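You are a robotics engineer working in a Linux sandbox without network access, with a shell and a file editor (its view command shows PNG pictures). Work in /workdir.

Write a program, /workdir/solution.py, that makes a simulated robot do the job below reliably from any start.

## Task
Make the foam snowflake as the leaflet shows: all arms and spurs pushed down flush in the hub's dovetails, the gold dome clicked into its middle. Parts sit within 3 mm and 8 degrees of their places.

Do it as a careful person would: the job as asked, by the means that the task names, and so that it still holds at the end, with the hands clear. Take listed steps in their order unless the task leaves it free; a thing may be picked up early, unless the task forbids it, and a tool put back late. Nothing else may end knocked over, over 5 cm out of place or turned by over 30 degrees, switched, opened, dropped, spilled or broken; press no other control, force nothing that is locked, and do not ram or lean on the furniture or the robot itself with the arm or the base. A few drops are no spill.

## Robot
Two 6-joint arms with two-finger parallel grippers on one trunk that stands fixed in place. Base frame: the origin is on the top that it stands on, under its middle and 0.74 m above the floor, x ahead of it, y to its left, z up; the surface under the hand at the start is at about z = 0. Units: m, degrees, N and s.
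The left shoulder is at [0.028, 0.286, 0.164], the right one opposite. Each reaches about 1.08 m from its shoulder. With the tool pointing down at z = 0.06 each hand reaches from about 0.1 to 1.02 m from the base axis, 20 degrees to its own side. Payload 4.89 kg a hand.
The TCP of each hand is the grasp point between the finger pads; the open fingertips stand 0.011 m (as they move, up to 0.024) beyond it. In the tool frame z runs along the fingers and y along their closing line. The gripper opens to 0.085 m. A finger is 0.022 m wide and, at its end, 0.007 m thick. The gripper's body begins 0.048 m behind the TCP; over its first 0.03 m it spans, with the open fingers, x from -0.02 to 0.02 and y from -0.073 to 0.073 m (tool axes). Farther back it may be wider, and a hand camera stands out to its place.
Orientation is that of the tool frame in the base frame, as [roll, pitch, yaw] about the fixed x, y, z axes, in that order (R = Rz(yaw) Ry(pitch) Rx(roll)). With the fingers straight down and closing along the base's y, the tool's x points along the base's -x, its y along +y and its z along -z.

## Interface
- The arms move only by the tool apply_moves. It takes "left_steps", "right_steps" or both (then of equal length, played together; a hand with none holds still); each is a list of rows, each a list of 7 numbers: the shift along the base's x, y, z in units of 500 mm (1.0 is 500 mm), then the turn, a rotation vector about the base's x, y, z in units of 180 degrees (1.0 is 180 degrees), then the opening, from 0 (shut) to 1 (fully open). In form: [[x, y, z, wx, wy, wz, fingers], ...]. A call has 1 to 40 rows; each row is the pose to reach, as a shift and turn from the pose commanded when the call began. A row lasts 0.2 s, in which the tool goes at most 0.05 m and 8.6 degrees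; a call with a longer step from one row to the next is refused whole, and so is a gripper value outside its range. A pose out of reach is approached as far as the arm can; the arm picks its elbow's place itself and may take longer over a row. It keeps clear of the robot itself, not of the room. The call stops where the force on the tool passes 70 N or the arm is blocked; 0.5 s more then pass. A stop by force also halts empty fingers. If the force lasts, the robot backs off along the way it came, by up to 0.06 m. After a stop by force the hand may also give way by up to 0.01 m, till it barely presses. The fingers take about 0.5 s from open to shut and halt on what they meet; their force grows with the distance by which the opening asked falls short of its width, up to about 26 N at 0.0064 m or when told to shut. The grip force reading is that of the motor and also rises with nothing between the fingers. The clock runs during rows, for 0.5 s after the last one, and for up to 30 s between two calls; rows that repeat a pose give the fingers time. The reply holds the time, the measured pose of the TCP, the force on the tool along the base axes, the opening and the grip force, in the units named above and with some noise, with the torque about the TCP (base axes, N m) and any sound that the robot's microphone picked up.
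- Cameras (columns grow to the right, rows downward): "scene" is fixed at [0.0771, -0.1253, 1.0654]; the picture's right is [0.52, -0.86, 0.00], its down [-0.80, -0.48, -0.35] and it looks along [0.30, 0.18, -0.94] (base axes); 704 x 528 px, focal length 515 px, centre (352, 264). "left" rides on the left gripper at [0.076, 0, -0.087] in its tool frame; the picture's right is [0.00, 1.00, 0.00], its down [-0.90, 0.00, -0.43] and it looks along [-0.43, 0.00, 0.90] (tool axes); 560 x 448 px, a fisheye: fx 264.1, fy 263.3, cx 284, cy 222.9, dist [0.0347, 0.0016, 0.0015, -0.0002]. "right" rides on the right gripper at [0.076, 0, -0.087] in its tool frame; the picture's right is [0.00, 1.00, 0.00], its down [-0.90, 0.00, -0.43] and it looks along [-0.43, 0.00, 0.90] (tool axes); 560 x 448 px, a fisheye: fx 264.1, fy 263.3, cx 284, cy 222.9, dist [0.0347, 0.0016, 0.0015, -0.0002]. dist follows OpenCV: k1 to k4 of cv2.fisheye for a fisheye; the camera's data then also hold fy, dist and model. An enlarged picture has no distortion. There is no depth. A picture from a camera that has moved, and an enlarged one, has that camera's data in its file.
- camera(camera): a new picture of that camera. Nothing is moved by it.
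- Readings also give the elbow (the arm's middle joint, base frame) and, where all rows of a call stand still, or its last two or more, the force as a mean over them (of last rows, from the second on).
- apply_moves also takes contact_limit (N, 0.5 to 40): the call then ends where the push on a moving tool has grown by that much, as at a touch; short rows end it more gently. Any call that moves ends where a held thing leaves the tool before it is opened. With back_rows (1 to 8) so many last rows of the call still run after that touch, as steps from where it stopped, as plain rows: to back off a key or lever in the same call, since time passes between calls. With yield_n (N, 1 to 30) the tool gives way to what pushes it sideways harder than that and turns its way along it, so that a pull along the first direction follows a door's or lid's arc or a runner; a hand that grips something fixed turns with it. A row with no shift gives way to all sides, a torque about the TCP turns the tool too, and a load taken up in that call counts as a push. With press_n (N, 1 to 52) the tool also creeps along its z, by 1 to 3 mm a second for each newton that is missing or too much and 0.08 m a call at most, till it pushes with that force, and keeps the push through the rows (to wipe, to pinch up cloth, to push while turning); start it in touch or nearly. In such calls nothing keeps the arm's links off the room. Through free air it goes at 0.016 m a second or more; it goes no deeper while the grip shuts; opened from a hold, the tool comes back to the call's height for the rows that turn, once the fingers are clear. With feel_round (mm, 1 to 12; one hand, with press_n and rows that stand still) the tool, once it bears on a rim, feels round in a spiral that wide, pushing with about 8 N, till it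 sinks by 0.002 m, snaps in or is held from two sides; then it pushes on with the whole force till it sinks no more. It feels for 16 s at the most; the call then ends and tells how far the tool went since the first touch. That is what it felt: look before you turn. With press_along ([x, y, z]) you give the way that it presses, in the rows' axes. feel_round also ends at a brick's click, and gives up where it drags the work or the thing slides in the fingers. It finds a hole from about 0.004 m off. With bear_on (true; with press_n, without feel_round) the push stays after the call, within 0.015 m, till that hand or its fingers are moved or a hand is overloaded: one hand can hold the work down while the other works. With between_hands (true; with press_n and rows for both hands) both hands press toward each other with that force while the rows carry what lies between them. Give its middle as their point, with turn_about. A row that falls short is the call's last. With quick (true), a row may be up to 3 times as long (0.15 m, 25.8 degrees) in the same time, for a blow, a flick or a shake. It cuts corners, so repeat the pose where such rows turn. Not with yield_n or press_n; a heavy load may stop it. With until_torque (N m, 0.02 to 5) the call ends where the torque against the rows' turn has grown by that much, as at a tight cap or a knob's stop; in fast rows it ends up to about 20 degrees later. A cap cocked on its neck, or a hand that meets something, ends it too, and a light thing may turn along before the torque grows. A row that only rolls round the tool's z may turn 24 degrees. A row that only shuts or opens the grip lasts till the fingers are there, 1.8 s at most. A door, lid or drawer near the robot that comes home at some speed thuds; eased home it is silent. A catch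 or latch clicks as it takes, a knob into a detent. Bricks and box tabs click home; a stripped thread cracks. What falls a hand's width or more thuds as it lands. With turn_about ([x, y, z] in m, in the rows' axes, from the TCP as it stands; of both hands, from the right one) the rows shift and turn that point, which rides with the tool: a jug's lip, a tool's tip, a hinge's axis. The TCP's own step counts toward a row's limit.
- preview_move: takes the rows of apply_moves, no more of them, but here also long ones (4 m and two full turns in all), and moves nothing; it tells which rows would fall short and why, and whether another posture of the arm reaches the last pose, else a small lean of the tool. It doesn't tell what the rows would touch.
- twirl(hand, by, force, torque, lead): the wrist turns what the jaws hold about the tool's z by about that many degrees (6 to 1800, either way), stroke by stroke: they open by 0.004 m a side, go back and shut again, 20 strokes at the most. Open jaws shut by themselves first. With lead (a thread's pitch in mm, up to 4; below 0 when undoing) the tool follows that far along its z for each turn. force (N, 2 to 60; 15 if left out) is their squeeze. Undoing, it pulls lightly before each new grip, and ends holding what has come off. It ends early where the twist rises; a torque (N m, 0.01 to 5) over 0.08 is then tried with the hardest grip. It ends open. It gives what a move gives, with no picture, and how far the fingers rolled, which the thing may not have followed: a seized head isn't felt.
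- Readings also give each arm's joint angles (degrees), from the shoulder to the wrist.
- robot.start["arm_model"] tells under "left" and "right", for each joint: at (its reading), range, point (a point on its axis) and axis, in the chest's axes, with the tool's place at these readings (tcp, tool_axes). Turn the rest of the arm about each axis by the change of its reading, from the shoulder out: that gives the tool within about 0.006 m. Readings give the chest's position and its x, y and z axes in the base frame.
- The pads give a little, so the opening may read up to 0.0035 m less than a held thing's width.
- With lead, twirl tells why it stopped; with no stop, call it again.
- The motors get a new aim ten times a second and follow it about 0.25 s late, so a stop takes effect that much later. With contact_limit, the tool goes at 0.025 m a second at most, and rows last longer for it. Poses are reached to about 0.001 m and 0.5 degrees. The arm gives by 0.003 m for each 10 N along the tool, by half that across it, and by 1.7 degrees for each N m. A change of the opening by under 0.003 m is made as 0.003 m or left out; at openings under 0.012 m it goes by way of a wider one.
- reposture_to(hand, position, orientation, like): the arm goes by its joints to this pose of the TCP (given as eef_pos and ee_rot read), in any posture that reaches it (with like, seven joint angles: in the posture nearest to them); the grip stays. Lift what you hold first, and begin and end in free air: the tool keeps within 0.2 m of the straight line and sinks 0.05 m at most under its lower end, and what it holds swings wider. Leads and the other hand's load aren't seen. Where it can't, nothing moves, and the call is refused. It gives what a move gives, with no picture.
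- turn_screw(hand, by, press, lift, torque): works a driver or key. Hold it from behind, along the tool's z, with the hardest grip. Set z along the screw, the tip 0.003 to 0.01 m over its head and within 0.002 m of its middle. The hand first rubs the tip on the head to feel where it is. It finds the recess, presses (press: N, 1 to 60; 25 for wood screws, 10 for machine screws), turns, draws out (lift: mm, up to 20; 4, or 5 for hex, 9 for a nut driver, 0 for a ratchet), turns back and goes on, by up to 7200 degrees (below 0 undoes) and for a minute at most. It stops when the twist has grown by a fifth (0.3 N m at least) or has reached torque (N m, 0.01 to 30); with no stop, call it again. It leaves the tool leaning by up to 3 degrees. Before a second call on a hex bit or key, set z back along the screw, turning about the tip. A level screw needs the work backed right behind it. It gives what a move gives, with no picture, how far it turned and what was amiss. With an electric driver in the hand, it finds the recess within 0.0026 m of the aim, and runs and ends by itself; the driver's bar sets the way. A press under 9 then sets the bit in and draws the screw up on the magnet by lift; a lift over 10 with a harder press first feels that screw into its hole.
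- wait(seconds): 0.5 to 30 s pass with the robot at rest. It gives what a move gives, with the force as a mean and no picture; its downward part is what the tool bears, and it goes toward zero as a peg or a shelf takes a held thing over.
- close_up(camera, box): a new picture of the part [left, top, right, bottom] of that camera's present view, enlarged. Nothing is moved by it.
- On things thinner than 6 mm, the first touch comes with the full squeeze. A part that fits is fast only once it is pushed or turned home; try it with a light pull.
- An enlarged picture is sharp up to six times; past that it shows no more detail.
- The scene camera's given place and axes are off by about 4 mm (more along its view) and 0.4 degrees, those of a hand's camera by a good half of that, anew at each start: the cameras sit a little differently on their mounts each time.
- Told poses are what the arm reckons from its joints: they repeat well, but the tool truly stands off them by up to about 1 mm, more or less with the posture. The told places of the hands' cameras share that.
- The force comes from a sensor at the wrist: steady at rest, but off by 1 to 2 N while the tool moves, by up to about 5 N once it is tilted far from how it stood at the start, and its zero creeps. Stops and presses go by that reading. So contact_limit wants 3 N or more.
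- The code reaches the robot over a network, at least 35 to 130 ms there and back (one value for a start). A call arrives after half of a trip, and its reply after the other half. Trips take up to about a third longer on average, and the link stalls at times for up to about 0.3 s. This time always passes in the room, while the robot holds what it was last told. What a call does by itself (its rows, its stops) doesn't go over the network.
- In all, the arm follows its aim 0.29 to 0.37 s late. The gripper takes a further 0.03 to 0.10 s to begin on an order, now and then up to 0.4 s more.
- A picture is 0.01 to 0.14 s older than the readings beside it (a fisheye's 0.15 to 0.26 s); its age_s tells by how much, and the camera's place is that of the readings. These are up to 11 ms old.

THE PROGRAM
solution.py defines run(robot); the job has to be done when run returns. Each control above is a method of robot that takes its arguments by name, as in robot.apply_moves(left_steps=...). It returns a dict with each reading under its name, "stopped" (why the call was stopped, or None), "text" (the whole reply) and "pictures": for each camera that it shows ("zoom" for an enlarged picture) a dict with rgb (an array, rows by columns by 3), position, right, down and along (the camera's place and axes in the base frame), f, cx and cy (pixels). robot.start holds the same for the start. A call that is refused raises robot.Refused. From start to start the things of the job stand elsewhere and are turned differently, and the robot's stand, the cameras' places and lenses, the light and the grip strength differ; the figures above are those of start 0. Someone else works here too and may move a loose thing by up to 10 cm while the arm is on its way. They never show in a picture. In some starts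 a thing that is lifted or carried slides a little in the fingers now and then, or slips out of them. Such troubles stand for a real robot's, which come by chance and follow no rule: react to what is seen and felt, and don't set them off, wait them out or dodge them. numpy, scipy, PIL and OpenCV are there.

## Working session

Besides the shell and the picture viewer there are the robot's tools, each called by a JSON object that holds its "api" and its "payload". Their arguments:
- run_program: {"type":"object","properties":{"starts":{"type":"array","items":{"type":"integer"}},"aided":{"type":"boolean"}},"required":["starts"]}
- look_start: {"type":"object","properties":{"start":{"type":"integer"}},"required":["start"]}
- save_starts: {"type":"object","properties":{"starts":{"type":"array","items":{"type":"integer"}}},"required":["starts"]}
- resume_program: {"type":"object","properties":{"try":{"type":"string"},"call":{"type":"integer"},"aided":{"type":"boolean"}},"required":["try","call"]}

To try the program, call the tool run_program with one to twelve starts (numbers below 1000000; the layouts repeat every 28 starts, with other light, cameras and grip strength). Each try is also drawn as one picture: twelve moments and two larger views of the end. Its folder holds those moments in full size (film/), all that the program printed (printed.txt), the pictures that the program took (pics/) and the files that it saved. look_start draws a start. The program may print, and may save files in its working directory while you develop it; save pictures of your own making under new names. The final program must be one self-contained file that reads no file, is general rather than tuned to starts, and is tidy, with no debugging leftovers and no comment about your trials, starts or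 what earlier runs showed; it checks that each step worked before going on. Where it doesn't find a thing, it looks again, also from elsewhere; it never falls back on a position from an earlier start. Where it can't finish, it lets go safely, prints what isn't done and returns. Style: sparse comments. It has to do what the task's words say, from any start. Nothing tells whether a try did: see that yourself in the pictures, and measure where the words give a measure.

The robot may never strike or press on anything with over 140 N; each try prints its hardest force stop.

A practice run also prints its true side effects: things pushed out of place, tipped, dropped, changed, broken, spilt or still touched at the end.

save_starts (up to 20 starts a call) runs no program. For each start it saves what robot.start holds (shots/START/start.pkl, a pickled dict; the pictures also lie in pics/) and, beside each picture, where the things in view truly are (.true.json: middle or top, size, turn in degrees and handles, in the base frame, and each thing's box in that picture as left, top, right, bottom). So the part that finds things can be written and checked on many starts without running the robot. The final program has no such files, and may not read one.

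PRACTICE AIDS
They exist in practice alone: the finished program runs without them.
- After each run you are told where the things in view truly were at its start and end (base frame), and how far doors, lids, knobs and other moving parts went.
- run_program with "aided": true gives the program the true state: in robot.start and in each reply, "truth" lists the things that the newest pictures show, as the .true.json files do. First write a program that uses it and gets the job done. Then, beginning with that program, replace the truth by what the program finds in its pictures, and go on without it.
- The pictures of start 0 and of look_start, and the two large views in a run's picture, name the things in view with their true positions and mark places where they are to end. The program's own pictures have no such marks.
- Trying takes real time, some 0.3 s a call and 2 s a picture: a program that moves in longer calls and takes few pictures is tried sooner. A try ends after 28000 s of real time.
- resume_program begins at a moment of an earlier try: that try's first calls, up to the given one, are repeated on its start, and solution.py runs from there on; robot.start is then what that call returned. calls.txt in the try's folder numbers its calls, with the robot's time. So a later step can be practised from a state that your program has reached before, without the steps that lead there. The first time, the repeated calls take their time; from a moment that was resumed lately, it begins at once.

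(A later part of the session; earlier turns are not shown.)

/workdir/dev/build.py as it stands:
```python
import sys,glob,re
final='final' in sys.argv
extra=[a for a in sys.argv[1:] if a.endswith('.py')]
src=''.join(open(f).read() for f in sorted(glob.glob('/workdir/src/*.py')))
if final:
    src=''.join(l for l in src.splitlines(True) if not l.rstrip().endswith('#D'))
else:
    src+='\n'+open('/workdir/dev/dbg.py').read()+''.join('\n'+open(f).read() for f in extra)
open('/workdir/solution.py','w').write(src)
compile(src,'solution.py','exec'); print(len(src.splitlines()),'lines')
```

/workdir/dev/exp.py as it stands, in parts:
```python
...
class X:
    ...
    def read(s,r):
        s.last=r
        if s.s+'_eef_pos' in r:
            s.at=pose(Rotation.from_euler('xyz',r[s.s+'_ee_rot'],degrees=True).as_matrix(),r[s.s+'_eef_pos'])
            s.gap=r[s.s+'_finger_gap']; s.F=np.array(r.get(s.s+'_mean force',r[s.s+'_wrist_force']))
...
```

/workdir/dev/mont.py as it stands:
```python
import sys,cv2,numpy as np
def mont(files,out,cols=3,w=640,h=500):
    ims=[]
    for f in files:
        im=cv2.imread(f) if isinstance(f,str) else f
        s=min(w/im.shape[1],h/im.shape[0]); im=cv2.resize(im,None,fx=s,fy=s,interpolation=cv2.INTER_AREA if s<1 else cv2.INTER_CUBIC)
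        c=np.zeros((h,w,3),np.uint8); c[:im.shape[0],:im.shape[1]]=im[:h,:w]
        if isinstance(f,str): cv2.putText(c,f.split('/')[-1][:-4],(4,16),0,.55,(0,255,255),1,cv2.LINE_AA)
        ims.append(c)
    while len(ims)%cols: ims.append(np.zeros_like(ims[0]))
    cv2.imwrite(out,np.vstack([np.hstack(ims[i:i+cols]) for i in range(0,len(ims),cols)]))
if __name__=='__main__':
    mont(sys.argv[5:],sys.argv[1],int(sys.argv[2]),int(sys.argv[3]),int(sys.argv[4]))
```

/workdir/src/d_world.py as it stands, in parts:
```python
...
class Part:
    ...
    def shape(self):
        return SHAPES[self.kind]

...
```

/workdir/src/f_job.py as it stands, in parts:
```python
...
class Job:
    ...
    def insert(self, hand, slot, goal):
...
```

```bash
cd /workdir; python dev/build.py final; wc -l solution.py; awk 'length>120' solution.py | wc -l; grep -n -E "log\(|keep\(|pp\(|truth|#D|open\(" solution.py; python -c "import ast;ast.parse(open('solution.py').read())"; python -m pyflakes solution.py 2>&1 | head; cp solution.py dev/final_032.py; cat dev/sum.py | head -60
```

```text
1613 lines
1613 solution.py
0
411:    small = cv2.GaussianBlur(np.log(small.astype(np.float32) + 20), (0, 0), 0.7)
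450:        self.colour = np.log(view.sample(uv) + 8)
493:    red, _, blue = np.log(view.sample(view.project(inner)[None])[0] + 8).T
python3.13: No module named pyflakes
import sys,re,glob
import numpy as np
def nums(s): return [float(x) for x in re.findall(r'-?\d+\.?\d*(?:e-?\d+)?',s)]
for d in sys.argv[1:]:
    L=open(d+'/log.txt').read().splitlines()
    q={k:[] for k in('load','hub','again','identify')}; ev=[]; fmax=0; seats=[]
    for i,l in enumerate(L):
        w=l.split()
        if len(w)<2: continue
        if w[1] in('load','hub','again') and 'found' not in l: q[w[1]].append(float(w[-1]))
        if w[1]=='PLAN': ev.append(('%s%s%s'%(w[2][0],w[3][0].upper(),re.search(r'slot (\w+)',l).group(1).replace('None','>')+('F' if not ' roll 0 ' in l else ''))))
        if w[1]=="SETBACK": ev.append("!slip" if "slipped" in l else "!natslip" if "left the tool" in l else "\n   !!line %d: %s\n  "%(i+1," ".join(w[2:])[:60]))
        if w[1]=='preview': ev.append('(pv)')
        if w[1]=='note': ev.append('{%s}'%' '.join(w[2:]))
        if w[1]=='survey' and not l.endswith('missing []'): ev.append('<missing %s>'%l.split('missing')[1])
        if w[1]=='mv':
            F=nums(re.search(r'F \[(.*?)\]',l).group(1)); fmax=max(fmax,np.linalg.norm(F))
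            if 'stopped' in l: ev.append('*')
            if 'heard' in l: ev.append('~'+l.split('heard:')[1].strip())
    print(d.split('/')[-1],'t',L[-1].split()[0],'Fmax %.0f'%fmax,' '.join('%s %.2f/%.2f'%(k,min(v),np.median(v)) for k,v in q.items() if v)); print('  ',' '.join(ev))
```

{"api": "run_program", "payload": {"starts": [280,281,282,283,284,285,286,287,288,289,290,291]}}

```text
start 280: the program ran to its end; ended at 631 s after 411 calls; force stops 0; side effects: none; picture: runs/032_start280/film.png
truly, at the start (base frame, m): snowflake arm middle [0.284, 0.366, 0.022], turned -162.0 degrees; snowflake spur middle [0.186, 0.33, 0.01], turned -30.0 degrees; snowflake arm middle [0.252, -0.106, 0.022], turned -88.0 degrees; snowflake spur middle [0.474, -0.072, 0.022], turned -8.0 degrees; snowflake arm middle [0.211, 0.161, 0.019], turned 83.0 degrees; snowflake spur middle [0.171, 0.061, 0.01], turned -179.0 degrees; snowflake arm middle [0.263, -0.297, 0.022], turned 3.0 degrees; snowflake spur middle [0.387, -0.115, 0.022], turned -26.0 degrees; snowflake arm middle [0.401, 0.304, 0.022], turned 93.0 degrees; snowflake spur middle [0.414, 0.127, 0.022], turned 141.0 degrees; snowflake arm middle [0.392, -0.313, 0.022], turned 60.0 degrees; snowflake spur middle [0.371, -0.177, 0.022], turned -43.0 degrees; centre dome middle [0.511, -0.335, 0.028], turned -22.0 degrees; snowflake leaflet middle [0.636, -0.02, 0.145], turned -90.0 degrees; snowflake kit board middle [0.479, -0.02, 0.012], turned -90.0 degrees; snowflake hub middle [0.377, -0.02, 0.022], turned -90.0 degrees
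truly, at the end (base frame, m): snowflake arm middle [0.458, 0.026, 0.022], turned 30.0 degrees; snowflake spur middle [0.343, -0.08, 0.022], turned -120.0 degrees; snowflake arm middle [0.297, 0.026, 0.022], turned 150.0 degrees; snowflake spur middle [0.412, -0.08, 0.022], turned -60.0 degrees; snowflake arm middle [0.377, -0.113, 0.022], turned -90.0 degrees; snowflake spur middle [0.308, -0.02, 0.022], turned -180.0 degrees; snowflake arm middle [0.457, -0.066, 0.022], turned -30.0 degrees; snowflake spur middle [0.446, -0.02, 0.022], turned 0.0 degrees; snowflake arm middle [0.298, -0.066, 0.022], turned -150.0 degrees; snowflake spur middle [0.343, 0.039, 0.022], turned 120.0 degrees; snowflake arm middle [0.377, 0.073, 0.022], turned 90.0 degrees; snowflake spur middle [0.412, 0.04, 0.022], turned 61.0 degrees; centre dome middle [0.377, -0.02, 0.038], turned 8.0 degrees
The snowflake is complete.

start 281: the program ran to its end; ended at 659 s after 435 calls; force stops 0; side effects: none; picture: runs/032_start281/film.png
truly, at the start (base frame, m): snowflake arm middle [0.256, 0.307, 0.022], turned 9.0 degrees; snowflake spur middle [0.459, 0.194, 0.022], turned 164.0 degrees; snowflake arm middle [0.242, 0.061, 0.022], turned 70.0 degrees; snowflake spur middle [0.289, 0.167, 0.022], turned 11.0 degrees; snowflake arm middle [0.367, 0.381, 0.022], turned 85.0 degrees; snowflake spur middle [0.221, 0.165, 0.022], turned -31.0 degrees; snowflake arm middle [0.446, -0.202, 0.022], turned 152.0 degrees; snowflake spur middle [0.17, -0.14, 0.01], turned -173.0 degrees; snowflake arm middle [0.213, 0.431, 0.02], turned 90.0 degrees; snowflake spur middle [0.295, 0.465, 0.022], turned 173.0 degrees; snowflake arm middle [0.496, -0.299, 0.022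], turned -177.0 degrees; snowflake spur middle [0.251, -0.095, 0.022], turned -134.0 degrees; centre dome middle [0.511, -0.12, 0.029], turned -90.0 degrees; snowflake leaflet middle [0.636, 0.08, 0.145], turned -90.0 degrees; snowflake kit board middle [0.479, 0.08, 0.012], turned -90.0 degrees; snowflake hub middle [0.377, 0.08, 0.022], turned -90.0 degrees
truly, at the end (base frame, m): snowflake arm middle [0.297, 0.034, 0.022], turned -150.0 degrees; snowflake spur middle [0.343, 0.14, 0.022], turned 120.0 degrees; snowflake arm middle [0.377, 0.172, 0.022], turned 90.0 degrees; snowflake spur middle [0.446, 0.08, 0.022], turned 0.0 degrees; snowflake arm middle [0.457, 0.126, 0.022], turned 30.0 degrees; snowflake spur middle [0.412, 0.02, 0.022], turned -60.0 degrees; snowflake arm middle [0.297, 0.126, 0.022], turned 150.0 degrees; snowflake spur middle [0.308, 0.08, 0.022], turned -179.0 degrees; snowflake arm middle [0.456, 0.035, 0.022], turned -30.0 degrees; snowflake spur middle [0.412, 0.14, 0.022], turned 60.0 degrees; snowflake arm middle [0.377, -0.012, 0.022], turned -90.0 degrees; snowflake spur middle [0.343, 0.02, 0.022], turned -119.0 degrees; centre dome middle [0.377, 0.08, 0.038], turned -59.0 degrees
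The snowflake is complete.

start 282: the program ran to its end; ended at 667 s after 437 calls; force stops 0; side effects: none; picture: runs/032_start282/film.png
truly, at the start (base frame, m): snowflake arm middle [0.195, 0.173, 0.018], turned -3.0 degrees; snowflake spur middle [0.39, 0.187, 0.022], turned -165.0 degrees; snowflake arm middle [0.207, -0.256, 0.02], turned -153.0 degrees; snowflake spur middle [0.214, 0.038, 0.021], turned -28.0 degrees; snowflake arm middle [0.297, 0.476, 0.022], turned 11.0 degrees; snowflake spur middle [0.191, 0.403, 0.008], turned -118.0 degrees; snowflake arm middle [0.194, -0.142, 0.018], turned -178.0 degrees; snowflake spur middle [0.31, -0.152, 0.022], turned -101.0 degrees; snowflake arm middle [0.332, 0.367, 0.022], turned 52.0 degrees; snowflake spur middle [0.484, 0.046, 0.022], turned 159.0 degrees; snowflake arm middle [0.486, -0.229, 0.022], turned 101.0 degrees; snowflake spur middle [0.47, -0.065, 0.022], turned -30.0 degrees; centre dome middle [0.591, -0.181, 0.028], turned 12.0 degrees; snowflake leaflet middle [0.636, 0.08, 0.145], turned -90.0 degrees; snowflake kit board middle [0.479, 0.08, 0.012], turned -90.0 degrees; snowflake hub middle [0.377, 0.08, 0.022], turned -90.0 degrees
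truly, at the end (base frame, m): snowflake arm middle [0.458, 0.034, 0.022], turned -30.0 degrees; snowflake spur middle [0.309, 0.08, 0.022], turned 180.0 degrees; snowflake arm middle [0.378, -0.013, 0.022], turned -90.0 degrees; snowflake spur middle [0.413, 0.141, 0.022], turned 60.0 degrees; snowflake arm middle [0.298, 0.034, 0.022], turned -150.0 degrees; snowflake spur middle [0.447, 0.08, 0.022], turned 0.0 degrees; snowflake arm middle [0.298, 0.126, 0.022], turned 150.0 degrees; snowflake spur middle [0.343, 0.02, 0.022], turned -120.0 degrees; snowflake arm middle [0.457, 0.126, 0.022], turned 30.0 degrees; snowflake spur middle [0.343, 0.14, 0.022], turned 120.0 degrees; snowflake arm middle [0.378, 0.172, 0.022], turned 90.0 degrees; snowflake spur middle [0.412, 0.019, 0.022], turned -60.0 degrees; centre dome middle [0.378, 0.08, 0.038], turned 42.0 degrees
The snowflake is complete.

start 283: the program ran to its end; ended at 593 s after 390 calls; force stops 0; side effects: none; picture: runs/032_start283/film.png
truly, at the start (base frame, m): snowflake arm middle [0.186, 0.342, 0.017], turned 20.0 degrees; snowflake spur middle [0.275, -0.045, 0.022], turned 80.0 degrees; snowflake arm middle [0.282, -0.357, 0.022], turned 92.0 degrees; snowflake spur middle [0.179, -0.192, 0.01], turned -159.0 degrees; snowflake arm middle [0.227, 0.098, 0.022], turned -84.0 degrees; snowflake spur middle [0.329, 0.382, 0.022], turned -21.0 degrees; snowflake arm middle [0.361, -0.321, 0.022], turned -95.0 degrees; snowflake spur middle [0.507, -0.051, 0.022], turned -66.0 degrees; snowflake arm middle [0.471, 0.134, 0.022], turned -179.0 degrees; snowflake spur middle [0.477, -0.124, 0.022], turned 111.0 degrees; snowflake arm middle [0.324, -0.154,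 0.022], turned 16.0 degrees; snowflake spur middle [0.446, -0.342, 0.022], turned -147.0 degrees; centre dome middle [0.522, -0.316, 0.028], turned 177.0 degrees; snowflake leaflet middle [0.636, -0.02, 0.145], turned -90.0 degrees; snowflake kit board middle [0.479, -0.02, 0.012], turned -90.0 degrees; snowflake hub middle [0.377, -0.02, 0.022], turned -90.0 degrees
truly, at the end (base frame, m): snowflake arm middle [0.378, 0.072, 0.022], turned 90.0 degrees; snowflake spur middle [0.412, 0.04, 0.022], turned 60.0 degrees; snowflake arm middle [0.458, 0.027, 0.022], turned 30.0 degrees; snowflake spur middle [0.309, -0.02, 0.022], turned 180.0 degrees; snowflake arm middle [0.457, -0.067, 0.022], turned -30.0 degrees; snowflake spur middle [0.446, -0.02, 0.022], turned 0.0 degrees; snowflake arm middle [0.377, -0.112, 0.022], turned -90.0 degrees; snowflake spur middle [0.412, -0.079, 0.022], turned -60.0 degrees; snowflake arm middle [0.297, -0.066, 0.022], turned -150.0 degrees; snowflake spur middle [0.343, 0.04, 0.022], turned 120.0 degrees; snowflake arm middle [0.298, 0.026, 0.022], turned 150.0 degrees; snowflake spur middle [0.343, -0.08, 0.022], turned -120.0 degrees; centre dome middle [0.377, -0.02, 0.038], turned -153.0 degrees
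The snowflake is complete.

start 284: the program ran to its end; ended at 613 s after 395 calls; force stops 0; side effects: none; picture: runs/032_start284/film.png
truly, at the start (base frame, m): snowflake arm middle [0.255, 0.351, 0.022], turned 172.0 degrees; snowflake spur middle [0.281, 0.254, 0.022], turned -2.0 degrees; snowflake arm middle [0.241, 0.017, 0.022], turned -30.0 degrees; snowflake spur middle [0.394, -0.073, 0.022], turned 25.0 degrees; snowflake arm middle [0.51, 0.348, 0.022], turned 173.0 degrees; snowflake spur middle [0.434, 0.363, 0.022], turned 87.0 degrees; snowflake arm middle [0.198, -0.279, 0.016], turned -98.0 degrees; snowflake spur middle [0.322, -0.257, 0.022], turned -133.0 degrees; snowflake arm middle [0.424, 0.153, 0.022], turned 176.0 degrees; snowflake spur middle [0.27, 0.111, 0.022], turned 76.0 degrees; snowflake arm middle [0.398, -0.333, 0.022], turned -172.0 degrees; snowflake spur middle [0.291, -0.126, 0.022], turned -114.0 degrees; centre dome middle [0.549, -0.262, 0.028], turned 30.0 degrees; snowflake leaflet middle [0.636, 0.03, 0.145], turned -90.0 degrees; snowflake kit board middle [0.479, 0.03, 0.012], turned -90.0 degrees; snowflake hub middle [0.377, 0.03, 0.022], turned -90.0 degrees
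truly, at the end (base frame, m): snowflake arm middle [0.377, 0.123, 0.022], turned 90.0 degrees; snowflake spur middle [0.446, 0.03, 0.022], turned 0.0 degrees; snowflake arm middle [0.298, -0.016, 0.022], turned -150.0 degrees; snowflake spur middle [0.412, 0.09, 0.022], turned 60.0 degrees; snowflake arm middle [0.457, -0.016, 0.022], turned -30.0 degrees; snowflake spur middle [0.308, 0.03, 0.022], turned -180.0 degrees; snowflake arm middle [0.457, 0.076, 0.022], turned 30.0 degrees; snowflake spur middle [0.412, -0.029, 0.022], turned -60.0 degrees; snowflake arm middle [0.298, 0.076, 0.022], turned 150.0 degrees; snowflake spur middle [0.343, 0.09, 0.022], turned 120.0 degrees; snowflake arm middle [0.377, -0.063, 0.022], turned -90.0 degrees; snowflake spur middle [0.343, -0.03, 0.022], turned -120.0 degrees; centre dome middle [0.377, 0.03, 0.038], turned 60.0 degrees
The snowflake is complete.

start 285: the program ran to its end; ended at 556 s after 380 calls; force stops 0; side effects: none; picture: runs/032_start285/film.png
truly, at the start (base frame, m): snowflake arm middle [0.491, 0.333, 0.022], turned 62.0 degrees; snowflake spur middle [0.242, 0.019, 0.022], turned 135.0 degrees; snowflake arm middle [0.193, -0.314, 0.018], turned -1.0 degrees; snowflake spur middle [0.218, -0.196, 0.022], turned -173.0 degrees; snowflake arm middle [0.214, 0.157, 0.021], turned -95.0 degrees; snowflake spur middle [0.463, 0.099, 0.022], turned 154.0 degrees; snowflake arm middle [0.366, -0.389, 0.022], turned -71.0 degrees; snowflake spur middle [0.486, -0.07, 0.022], turned 59.0 degrees; snowflake arm middle [0.37, 0.203, 0.022], turned 113.0 degrees; snowflake spur middle [0.374, 0.063, 0.022], turned 180.0 degrees; snowflake arm middle [0.498, -0.367,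 0.022], turned 63.0 degrees; snowflake spur middle [0.486, -0.149, 0.022], turned -60.0 degrees; centre dome middle [0.511, -0.22, 0.029], turned -90.0 degrees; snowflake leaflet middle [0.636, -0.02, 0.145], turned -90.0 degrees; snowflake kit board middle [0.479, -0.02, 0.012], turned -90.0 degrees; snowflake hub middle [0.377, -0.02, 0.022], turned -90.0 degrees
truly, at the end (base frame, m): snowflake arm middle [0.457, 0.026, 0.022], turned 30.0 degrees; snowflake spur middle [0.447, -0.02, 0.022], turned 0.0 degrees; snowflake arm middle [0.377, -0.113, 0.022], turned -90.0 degrees; snowflake spur middle [0.342, 0.04, 0.022], turned 120.0 degrees; snowflake arm middle [0.377, 0.072, 0.022], turned 90.0 degrees; snowflake spur middle [0.342, -0.08, 0.022], turned -120.0 degrees; snowflake arm middle [0.457, -0.066, 0.022], turned -30.0 degrees; snowflake spur middle [0.412, 0.04, 0.022], turned 60.0 degrees; snowflake arm middle [0.297, -0.066, 0.022], turned -150.0 degrees; snowflake spur middle [0.308, -0.02, 0.022], turned -180.0 degrees; snowflake arm middle [0.297, 0.026, 0.022], turned 150.0 degrees; snowflake spur middle [0.411, -0.08, 0.022], turned -60.0 degrees; centre dome middle [0.377, -0.02, 0.038], turned -60.0 degrees
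The snowflake is complete.

start 286: the program ran to its end; ended at 639 s after 432 calls; force stops 0; side effects: none; picture: runs/032_start286/film.png
truly, at the start (base frame, m): snowflake arm middle [0.252, 0.303, 0.022], turned 115.0 degrees; snowflake spur middle [0.19, 0.097, 0.01], turned 133.0 degrees; snowflake arm middle [0.195, -0.267, 0.017], turned -126.0 degrees; snowflake spur middle [0.201, -0.117, 0.01], turned -53.0 degrees; snowflake arm middle [0.485, 0.203, 0.022], turned -89.0 degrees; snowflake spur middle [0.178, 0.018, 0.01], turned 173.0 degrees; snowflake arm middle [0.396, -0.055, 0.022], turned -154.0 degrees; snowflake spur middle [0.252, -0.064, 0.022], turned -16.0 degrees; snowflake arm middle [0.469, 0.46, 0.022], turned 65.0 degrees; snowflake spur middle [0.334, 0.439, 0.022], turned -111.0 degrees; snowflake arm middle [0.407, -0.195, 0.022], turned -106.0 degrees; snowflake spur middle [0.178, -0.05, 0.01], turned 0.0 degrees; centre dome middle [0.473, -0.323, 0.028], turned -11.0 degrees; snowflake leaflet middle [0.636, 0.08, 0.145], turned -90.0 degrees; snowflake kit board middle [0.479, 0.08, 0.012], turned -90.0 degrees; snowflake hub middle [0.377, 0.08, 0.022], turned -90.0 degrees
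truly, at the end (base frame, m): snowflake arm middle [0.377, 0.172, 0.022], turned 90.0 degrees; snowflake spur middle [0.343, 0.14, 0.022], turned 120.0 degrees; snowflake arm middle [0.457, 0.034, 0.022], turned -29.0 degrees; snowflake spur middle [0.411, 0.14, 0.022], turned 60.0 degrees; snowflake arm middle [0.298, 0.034, 0.022], turned -150.0 degrees; snowflake spur middle [0.308, 0.08, 0.022], turned 180.0 degrees; snowflake arm middle [0.377, -0.012, 0.022], turned -90.0 degrees; snowflake spur middle [0.446, 0.08, 0.022], turned 0.0 degrees; snowflake arm middle [0.457, 0.126, 0.022], turned 30.0 degrees; snowflake spur middle [0.342, 0.02, 0.022], turned -120.0 degrees; snowflake arm middle [0.297, 0.126, 0.022], turned 150.0 degrees; snowflake spur middle [0.412, 0.02, 0.022], turned -60.0 degrees; centre dome middle [0.377, 0.08, 0.038], turned 50.0 degrees
Looking again: stopped in row 5 (left hand): the held thing left the tool; the commanded pose is now the measured one.
The snowflake is complete.

start 287: the program ran to its end; ended at 578 s after 408 calls; force stops 0; side effects: none; picture: runs/032_start287/film.png
truly, at the start (base frame, m): snowflake arm middle [0.234, 0.362, 0.022], turned -38.0 degrees; snowflake spur middle [0.38, 0.213, 0.022], turned 177.0 degrees; snowflake arm middle [0.313, -0.181, 0.022], turned -109.0 degrees; snowflake spur middle [0.342, 0.009, 0.022], turned 162.0 degrees; snowflake arm middle [0.219, 0.17, 0.022], turned 180.0 degrees; snowflake spur middle [0.376, 0.308, 0.022], turned 102.0 degrees; snowflake arm middle [0.22, -0.008, 0.023], turned 177.0 degrees; snowflake spur middle [0.42, -0.076, 0.022], turned 0.0 degrees; snowflake arm middle [0.409, 0.486, 0.022], turned 76.0 degrees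; snowflake spur middle [0.501, 0.302, 0.022], turned -103.0 degrees; snowflake arm middle [0.42, -0.153, 0.022], turned 98.0 degrees; snowflake spur middle [0.241, 0.091, 0.022], turned -174.0 degrees; centre dome middle [0.538, -0.186, 0.028], turned -60.0 degrees; snowflake leaflet middle [0.636, 0.13, 0.145], turned -90.0 degrees; snowflake kit board middle [0.479, 0.13, 0.012], turned -90.0 degrees; snowflake hub middle [0.377, 0.13, 0.022], turned -90.0 degrees
truly, at the end (base frame, m): snowflake arm middle [0.457, 0.084, 0.022], turned -30.0 degrees; snowflake spur middle [0.342, 0.19, 0.022], turned 120.0 degrees; snowflake arm middle [0.377, 0.038, 0.022], turned -90.0 degrees; snowflake spur middle [0.343, 0.071, 0.022], turned -120.0 degrees; snowflake arm middle [0.297, 0.084, 0.022], turned -150.0 degrees; snowflake spur middle [0.412, 0.071, 0.022], turned -60.0 degrees; snowflake arm middle [0.297, 0.177, 0.022], turned 150.0 degrees; snowflake spur middle [0.446, 0.13, 0.022], turned 0.0 degrees; snowflake arm middle [0.457, 0.176, 0.022], turned 30.0 degrees; snowflake spur middle [0.412, 0.19, 0.022], turned 60.0 degrees; snowflake arm middle [0.376, 0.223, 0.022], turned 90.0 degrees; snowflake spur middle [0.308, 0.13, 0.022], turned 180.0 degrees; centre dome middle [0.377, 0.13, 0.038], turned -31.0 degrees
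Looking again: the spur is not between the fingers.
The snowflake is complete.

start 288: the program ran to its end; ended at 641 s after 452 calls; force stops 0; side effects: none; picture: runs/032_start288/film.png
truly, at the start (base frame, m): snowflake arm middle [0.423, 0.234, 0.022], turned 77.0 degrees; snowflake spur middle [0.452, 0.467, 0.022], turned 177.0 degrees; snowflake arm middle [0.199, -0.025, 0.016], turned -84.0 degrees; snowflake spur middle [0.275, -0.018, 0.022], turned -60.0 degrees; snowflake arm middle [0.288, 0.455, 0.022], turned 77.0 degrees; snowflake spur middle [0.347, 0.205, 0.022], turned -99.0 degrees; snowflake arm middle [0.246, 0.09, 0.022], turned 21.0 degrees; snowflake spur middle [0.366, -0.073, 0.022], turned 178.0 degrees; snowflake arm middle [0.462, 0.358, 0.022], turned -95.0 degrees; snowflake spur middle [0.248, 0.176, 0.022], turned 121.0 degrees; snowflake arm middle [0.183, -0.143, 0.016], turned 140.0 degrees; snowflake spur middle [0.181, -0.225, 0.01], turned -7.0 degrees; centre dome middle [0.538, -0.206, 0.028], turned 59.0 degrees; snowflake leaflet middle [0.636, 0.08, 0.145], turned -90.0 degrees; snowflake kit board middle [0.479, 0.08, 0.012], turned -90.0 degrees; snowflake hub middle [0.377, 0.08, 0.022], turned -90.0 degrees
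truly, at the end (base frame, m): snowflake arm middle [0.377, 0.172, 0.022], turned 90.0 degrees; snowflake spur middle [0.446, 0.08, 0.022], turned 0.0 degrees; snowflake arm middle [0.297, 0.126, 0.022], turned 150.0 degrees; snowflake spur middle [0.412, 0.02, 0.022], turned -60.0 degrees; snowflake arm middle [0.377, -0.012, 0.022], turned -90.0 degrees; snowflake spur middle [0.343, 0.02, 0.022], turned -119.0 degrees; snowflake arm middle [0.458, 0.126, 0.022], turned 30.0 degrees; snowflake spur middle [0.342, 0.14, 0.022], turned 121.0 degrees; snowflake arm middle [0.297, 0.034, 0.022], turned -150.0 degrees; snowflake spur middle [0.412, 0.14, 0.022], turned 60.0 degrees; snowflake arm middle [0.458, 0.034, 0.022], turned -30.0 degrees; snowflake spur middle [0.308, 0.08, 0.022], turned 180.0 degrees; centre dome middle [0.377, 0.08, 0.038], turned 89.0 degrees
Looking again: stopped in row 16 (left hand): the held thing left the tool; the commanded pose is now the measured one.
The snowflake is complete.

start 289: the program ran to its end; ended at 606 s after 425 calls; force stops 0; side effects: none; picture: runs/032_start289/film.png
truly, at the start (base frame, m): snowflake arm middle [0.29, 0.361, 0.022], turned 97.0 degrees; snowflake spur middle [0.339, 0.149, 0.022], turned 68.0 degrees; snowflake arm middle [0.219, -0.107, 0.022], turned -80.0 degrees; snowflake spur middle [0.174, 0.081, 0.01], turned 117.0 degrees; snowflake arm middle [0.17, 0.256, 0.01], turned 65.0 degrees; snowflake spur middle [0.236, 0.013, 0.022], turned -98.0 degrees; snowflake arm middle [0.358, -0.142, 0.022], turned 154.0 degrees; snowflake spur middle [0.317, -0.282, 0.022], turned -80.0 degrees; snowflake arm middle [0.479, 0.323, 0.022], turned 170.0 degrees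; snowflake spur middle [0.506, 0.082, 0.022], turned -119.0 degrees; snowflake arm middle [0.443, -0.316, 0.022], turned -31.0 degrees; snowflake spur middle [0.201, -0.297, 0.008], turned 94.0 degrees; centre dome middle [0.539, -0.331, 0.028], turned -99.0 degrees; snowflake leaflet middle [0.636, -0.02, 0.145], turned -90.0 degrees; snowflake kit board middle [0.479, -0.02, 0.012], turned -90.0 degrees; snowflake hub middle [0.377, -0.02, 0.022], turned -90.0 degrees
truly, at the end (base frame, m): snowflake arm middle [0.378, 0.073, 0.022], turned 90.0 degrees; snowflake spur middle [0.412, 0.04, 0.022], turned 59.0 degrees; snowflake arm middle [0.375, -0.112, 0.022], turned -91.0 degrees; snowflake spur middle [0.343, 0.04, 0.022], turned 120.0 degrees; snowflake arm middle [0.296, -0.065, 0.022], turned -151.0 degrees; snowflake spur middle [0.342, -0.08, 0.022], turned -118.0 degrees; snowflake arm middle [0.297, 0.027, 0.022], turned 149.0 degrees; snowflake spur middle [0.411, -0.08, 0.022], turned -59.0 degrees; snowflake arm middle [0.456, -0.067, 0.022], turned -31.0 degrees; snowflake spur middle [0.308, -0.02, 0.022], turned -179.0 degrees; snowflake arm middle [0.458, 0.026, 0.022], turned 29.0 degrees; snowflake spur middle [0.446, -0.02, 0.022], turned 0.0 degrees; centre dome middle [0.377, -0.02, 0.038], turned -70.0 degrees
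The snowflake is complete.

start 290: the program ran to its end; ended at 610 s after 431 calls; force stops 0; side effects: none; picture: runs/032_start290/film.png
truly, at the start (base frame, m): snowflake arm middle [0.215, 0.362, 0.022], turned -63.0 degrees; snowflake spur middle [0.323, 0.159, 0.022], turned 175.0 degrees; snowflake arm middle [0.15, -0.072, 0.018], turned 131.0 degrees; snowflake spur middle [0.26, -0.026, 0.022], turned -28.0 degrees; snowflake arm middle [0.326, 0.365, 0.022], turned 121.0 degrees; snowflake spur middle [0.256, 0.189, 0.022], turned 35.0 degrees; snowflake arm middle [0.19, 0.055, 0.022], turned -92.0 degrees; snowflake spur middle [0.201, -0.311, 0.022], turned -15.0 degrees; snowflake arm middle [0.455, 0.446, 0.022], turned -174.0 degrees; snowflake spur middle [0.444, -0.039, 0.022], turned 95.0 degrees; snowflake arm middle [0.27, -0.221, 0.022], turned 105.0 degrees; snowflake spur middle [0.151, -0.219, 0.017], turned -24.0 degrees; centre dome middle [0.517, -0.223, 0.028], turned -147.0 degrees; snowflake leaflet middle [0.586, 0.08, 0.145], turned -90.0 degrees; snowflake kit board middle [0.429, 0.08, 0.012], turned -90.0 degrees; snowflake hub middle [0.327, 0.08, 0.022], turned -90.0 degrees
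truly, at the end (base frame, m): snowflake arm middle [0.407, 0.034, 0.022], turned -30.0 degrees; snowflake spur middle [0.396, 0.08, 0.022], turned 0.0 degrees; snowflake arm middle [0.247, 0.127, 0.022], turned 150.0 degrees; snowflake spur middle [0.361, 0.02, 0.022], turned -61.0 degrees; snowflake arm middle [0.328, 0.173, 0.022], turned 90.0 degrees; snowflake spur middle [0.292, 0.021, 0.022], turned -120.0 degrees; snowflake arm middle [0.327, -0.013, 0.022], turned -90.0 degrees; snowflake spur middle [0.293, 0.14, 0.022], turned 120.0 degrees; snowflake arm middle [0.407, 0.126, 0.022], turned 30.0 degrees; snowflake spur middle [0.258, 0.08, 0.022], turned 180.0 degrees; snowflake arm middle [0.247, 0.034, 0.022], turned -150.0 degrees; snowflake spur middle [0.362, 0.14, 0.022], turned 60.0 degrees; centre dome middle [0.327, 0.08, 0.038], turned -117.0 degrees
The snowflake is complete.

start 291: the program ran to its end; ended at 640 s after 443 calls; force stops 0; side effects: none; picture: runs/032_start291/film.png
truly, at the start (base frame, m): snowflake arm middle [0.223, 0.369, 0.022], turned 74.0 degrees; snowflake spur middle [0.264, 0.135, 0.022], turned 158.0 degrees; snowflake arm middle [0.249, -0.416, 0.022], turned 142.0 degrees; snowflake spur middle [0.492, -0.144, 0.022], turned -158.0 degrees; snowflake arm middle [0.362, 0.274, 0.022], turned -61.0 degrees; snowflake spur middle [0.386, 0.109, 0.022], turned 80.0 degrees; snowflake arm middle [0.389, -0.366, 0.022], turned 124.0 degrees; snowflake spur middle [0.29, -0.198, 0.022], turned -161.0 degrees; snowflake arm middle [0.483, 0.318, 0.022], turned 128.0 degrees; snowflake spur middle [0.207, 0.116, 0.01], turned -68.0 degrees; snowflake arm middle [0.502, -0.343, 0.022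], turned 101.0 degrees; snowflake spur middle [0.215, 0.026, 0.021], turned 18.0 degrees; centre dome middle [0.511, -0.22, 0.029], turned -90.0 degrees; snowflake leaflet middle [0.636, -0.02, 0.145], turned -90.0 degrees; snowflake kit board middle [0.479, -0.02, 0.012], turned -90.0 degrees; snowflake hub middle [0.377, -0.02, 0.022], turned -90.0 degrees
truly, at the end (base frame, m): snowflake arm middle [0.457, -0.066, 0.022], turned -30.0 degrees; snowflake spur middle [0.342, 0.04, 0.022], turned 120.0 degrees; snowflake arm middle [0.377, -0.113, 0.022], turned -90.0 degrees; snowflake spur middle [0.308, -0.02, 0.022], turned 180.0 degrees; snowflake arm middle [0.297, -0.066, 0.022], turned -150.0 degrees; snowflake spur middle [0.412, 0.04, 0.022], turned 60.0 degrees; snowflake arm middle [0.297, 0.027, 0.022], turned 150.0 degrees; snowflake spur middle [0.342, -0.081, 0.022], turned -120.0 degrees; snowflake arm middle [0.377, 0.072, 0.022], turned 90.0 degrees; snowflake spur middle [0.411, -0.08, 0.022], turned -60.0 degrees; snowflake arm middle [0.457, 0.027, 0.022], turned 30.0 degrees; snowflake spur middle [0.446, -0.02, 0.022], turned -1.0 degrees; centre dome middle [0.377, -0.02, 0.038], turned -60.0 degrees
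Looking again: the spur has not gone into the hub.
The snowflake is complete.
```

```bash
cd /workdir; ls runs/032_start291 runs/032_start291/pics | head -30; cat runs/032_start291/printed.txt; grep -n "" runs/032_start291/calls.txt | sed -n 1,10p; ls runs/032_start291/pics | wc -l
```

```text
runs/032_start291:
calls.txt
film
film.png
pics
printed.txt
solution.py

runs/032_start291/pics:
000_left.json
000_left.png
000_right.json
000_right.png
000_scene.json
000_scene.png
006_right.json
006_right.png
007_zoom.json
007_zoom.png
011_right.json
011_right.png
012_zoom.json
012_zoom.png
015_zoom.json
015_zoom.png
020_zoom.json
020_zoom.png
026_left.json
026_left.png
027_zoom.json
Looking again: the spur has not gone into the hub.
The snowflake is complete.
1:1 1.1 s wait
2:2 5.0 s apply_moves
3:3 5.1 s preview_move
4:4 8.2 s apply_moves
5:5 8.2 s camera
6:6 8.5 s close_up
7:7 8.6 s preview_move
8:8 10.3 s apply_moves
9:9 10.4 s camera
10:10 10.4 s close_up
274
```

View /workdir/runs/032_start291/film.png

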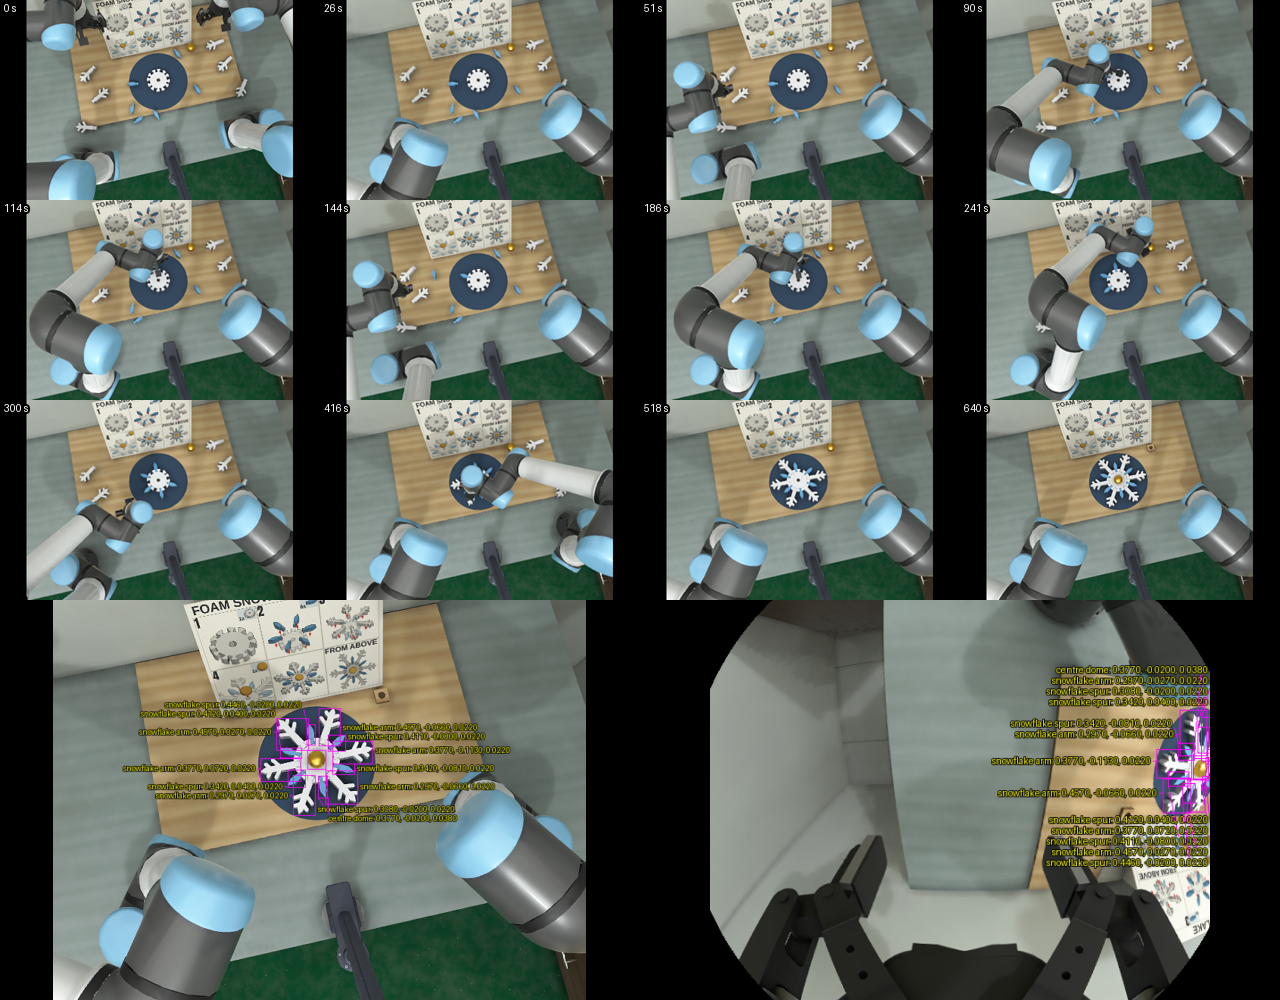

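```bash
cd /workdir; awk '$2>60 && $2<160' runs/032_start291/calls.txt | tr '\n' ';'; echo; ls runs/032_start291/pics/*.png | sed 's/.*\///' | sed -n 20,60p | tr '\n' ' '; cat dev/lib.py
```

```text
48 63.0 s apply_moves;49 63.0 s camera;50 63.2 s close_up;51 63.5 s close_up;52 63.8 s close_up;53 69.1 s apply_moves;54 69.4 s preview_move;55 76.7 s apply_moves;56 76.8 s close_up;57 77.7 s apply_moves;58 79.9 s apply_moves;59 81.6 s apply_moves;60 81.6 s preview_move;61 82.9 s apply_moves;62 84.5 s apply_moves;63 85.8 s apply_moves;64 85.9 s close_up;65 87.3 s apply_moves;66 87.3 s close_up;67 90.2 s apply_moves;68 92.5 s apply_moves;69 92.6 s close_up;70 94.3 s apply_moves;71 95.5 s apply_moves;72 97.2 s apply_moves;73 97.3 s close_up;74 97.5 s preview_move;75 101.3 s apply_moves;76 101.4 s close_up;77 102.3 s apply_moves;78 104.3 s apply_moves;79 106.0 s apply_moves;80 106.0 s preview_move;81 107.3 s apply_moves;82 111.2 s apply_moves;83 112.4 s apply_moves;84 112.5 s close_up;85 113.8 s apply_moves;86 113.8 s close_up;87 116.8 s apply_moves;88 119.0 s apply_moves;89 119.1 s close_up;90 120.8 s apply_moves;91 121.0 s preview_move;92 123.8 s apply_moves;93 127.4 s apply_moves;94 129.0 s apply_moves;95 130.3 s apply_moves;96 131.9 s apply_moves;97 132.0 s preview_move;98 135.1 s apply_moves;99 135.1 s camera;100 135.2 s close_up;101 135.4 s close_up;102 136.0 s preview_move;103 138.1 s apply_moves;104 138.1 s camera;105 138.4 s close_up;106 138.7 s close_up;107 138.9 s close_up;108 139.2 s close_up;109 139.5 s close_up;110 139.8 s close_up;111 140.1 s close_up;112 140.4 s close_up;113 140.6 s close_up;114 140.8 s preview_move;115 144.1 s apply_moves;116 144.2 s camera;117 144.3 s preview_move;118 146.6 s apply_moves;119 146.6 s camera;120 150.2 s apply_moves;121 150.3 s preview_move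;122 155.9 s apply_moves;123 156.0 s camera;124 156.3 s close_up;125 156.6 s close_up;126 156.9 s close_up;
043_zoom.png 044_zoom.png 045_zoom.png 046_zoom.png 050_left.png 053_left.png 059_right.png 060_zoom.png 061_zoom.png 062_zoom.png 068_zoom.png 077_zoom.png 079_zoom.png 083_zoom.png 088_zoom.png 092_zoom.png 101_zoom.png 104_zoom.png 107_zoom.png 120_left.png 121_zoom.png 122_zoom.png 125_left.png 126_zoom.png 127_zoom.png 128_zoom.png 129_zoom.png 130_zoom.png 131_zoom.png 132_zoom.png 133_zoom.png 134_zoom.png 138_left.png 141_left.png 146_right.png 147_zoom.png 148_zoom.png 149_zoom.png 154_zoom.png 163_zoom.png 165_zoom.png import sys,glob,pickle,time,json
sys.path.insert(0,'/workdir/dev')
for _f in sorted(glob.glob('/workdir/src/*.py')): exec(compile(open(_f).read(),_f,'exec'))
from mont import mont
np.set_printoptions(precision=2,suppress=True,linewidth=160)
def L(f): return pickle.load(open(f,'rb'))
def draw(view,items,s=1,others=()):
    im=cv2.resize(view.rgb[:,:,::-1],None,fx=s,fy=s,interpolation=cv2.INTER_CUBIC)
    for k,(shape,at) in enumerate(items):
        o=[x for j,x in enumerate(items) if j!=k]+list(others)
        pts,t=view.visible_edges(shape,at,o)
        if len(pts)==0: continue
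        uv,n,off,w=view.find_edges(at,pts,t,3)
        ok=((w>.1)&(abs(off)<1.3)).any(1)
        for p,g in zip(uv,ok): cv2.circle(im,tuple(np.round(((p+.5)*s-.5)*16).astype(int).tolist()),20,(0,200,0) if g else (0,0,255),-1,cv2.LINE_AA,4)
    return im
def pp(m): 
    return f"{m[:3,3]*1000} rpy {Rotation.from_matrix(m[:3,:3]).as_euler('xyz',degrees=True)}"
def log(*a): print(*a)
def keep(*a): pass
def load(d,n):
    p=L(f'{d}/p{n:03d}.pkl'); boxes=[*finger_boxes(max(round(p["gap"]/MM)-2,0)),PALM]
    return View(p,p['mount'],[(b,p['tool']) for b in boxes])
def tr(*a): return ''
```

```bash
cd /workdir; cat dev/mont.py; python - <<'E'
import cv2,sys
sys.path.insert(0,'dev')
import numpy as np
fs=['092','101','104','107']
ims=[cv2.imread(f'runs/032_start291/pics/{f}_zoom.png') for f in fs]
ims=[cv2.resize(i,None,fx=480/i.shape[0],fy=480/i.shape[0]) for i in ims]
print([i.shape for i in ims])
W=max(i.shape[1] for i in ims)
ims=[cv2.copyMakeBorder(i,0,0,0,W-i.shape[1],0) for i in ims]
cv2.imwrite('/tmp/m.png',np.vstack([np.hstack(ims[:2]),np.hstack(ims[2:])]))
E
```

```text
import sys,cv2,numpy as np
def mont(files,out,cols=3,w=640,h=500):
    ims=[]
    for f in files:
        im=cv2.imread(f) if isinstance(f,str) else f
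        s=min(w/im.shape[1],h/im.shape[0]); im=cv2.resize(im,None,fx=s,fy=s,interpolation=cv2.INTER_AREA if s<1 else cv2.INTER_CUBIC)
        c=np.zeros((h,w,3),np.uint8); c[:im.shape[0],:im.shape[1]]=im[:h,:w]
        if isinstance(f,str): cv2.putText(c,f.split('/')[-1][:-4],(4,16),0,.55,(0,255,255),1,cv2.LINE_AA)
        ims.append(c)
    while len(ims)%cols: ims.append(np.zeros_like(ims[0]))
    cv2.imwrite(out,np.vstack([np.hstack(ims[i:i+cols]) for i in range(0,len(ims),cols)]))
if __name__=='__main__':
    mont(sys.argv[5:],sys.argv[1],int(sys.argv[2]),int(sys.argv[3]),int(sys.argv[4]))
[(480, 480, 3), (480, 480, 3), (480, 480, 3), (480, 480, 3)]
```

View /tmp/m.png

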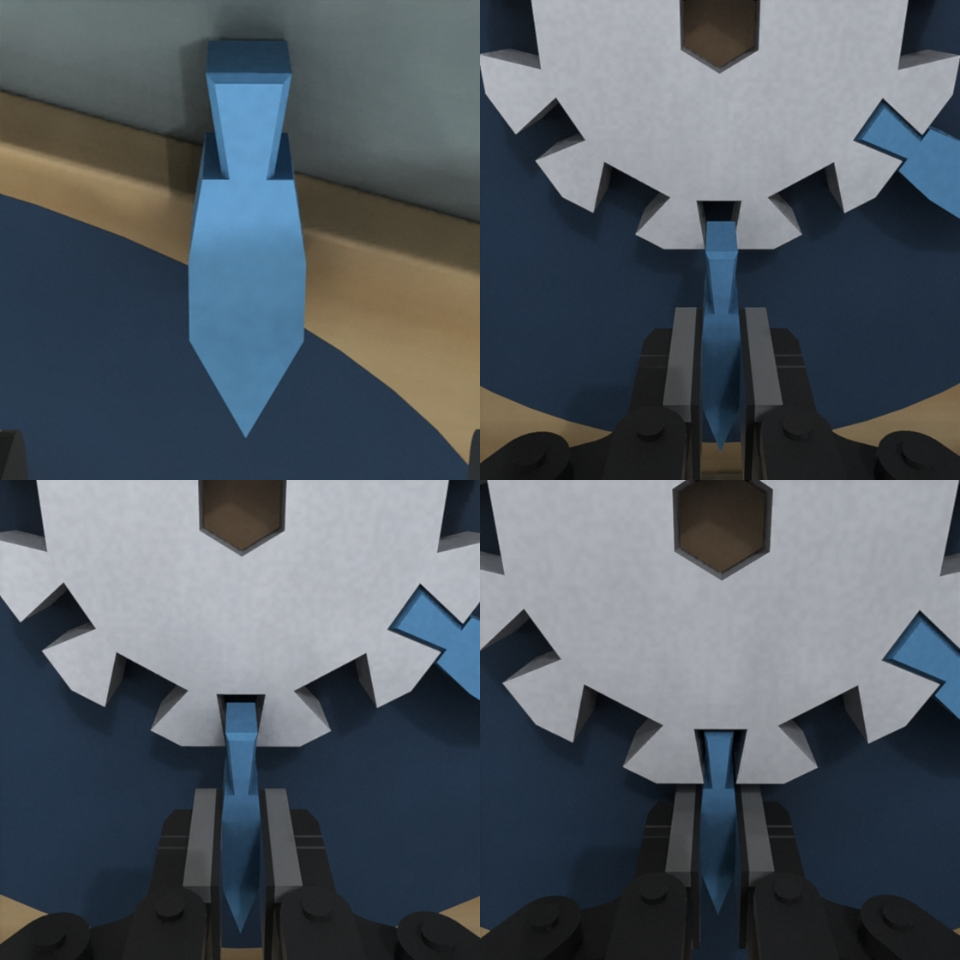

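```bash
cd /workdir; python dev/build.py; wc -l solution.py; cat dev/dbg.py
```

```text
1668 lines
1668 solution.py
import pickle, time
np.set_printoptions(precision=2, suppress=True, linewidth=200)
LOG = open('log.txt', 'w', buffering=1)
_n = [0]; _t0 = time.time(); _rt = [0]; KEEP = [True]
def log(*a): print('%4.0f' % _rt[0], *a, file=LOG)
def pp(m): return f"{m[:3,3]*1000} rpy {Rotation.from_matrix(m[:3,:3]).as_euler('xyz',degrees=True)}"
def logmove(h, to, r):
    _rt[0] = r.get('t', 0)
    extra = [l for l in r['text'].split('\n') if l.startswith('heard')]
    log('   mv', h.name[0], h.at[:3, 3] * 1000, 'err', untwist(inv(to) @ h.at) * [1e3, 1e3, 1e3, 57.3, 57.3, 57.3], 'F', h.force, 'gap %.1f' % (h.gap * 1000), (r['stopped'] or '')[:90], *extra)
def keep(h, pic):
    _n[0] += 1
    p = dict(pic); p['tool'] = h.at; p['gap'] = h.gap; p['mount'] = h.mount
    pickle.dump(p, open('p%03d.pkl' % _n[0], 'wb'))
    log('   pic', _n[0], h.name[0], pic['rgb'].shape[:2])
TRUTH = [[]]
class _Spy:
    def __init__(s, r): s._r = r
    def __getattr__(s, n):
        a = getattr(s._r, n)
        if n == 'Refused' or not callable(a): return a
        def f(**k):
            out = a(**k)
            if out.get('truth'): TRUTH[0] = out['truth']['things'] if isinstance(out['truth'], dict) else out['truth']
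            return out
        return f
def tr(kind, at):
    c = [t for t in TRUTH[0] if t['name'].endswith(kind)]
    if not c: return ''
    m = apply(at, SHAPES[kind].middle if kind != 'dome' else [0, 0, .006])
    t = min(c, key=lambda t: np.linalg.norm(t['centre'] - m))
    return 'TRUE %s yaw %.0f tilt %.0f seen-true %s' % (np.array(t['centre']) * 1000, t['yaw'], t['tilt'], (m - t['centre']) * 1000)
_run = run
def run(robot): return _run(_Spy(robot))
```

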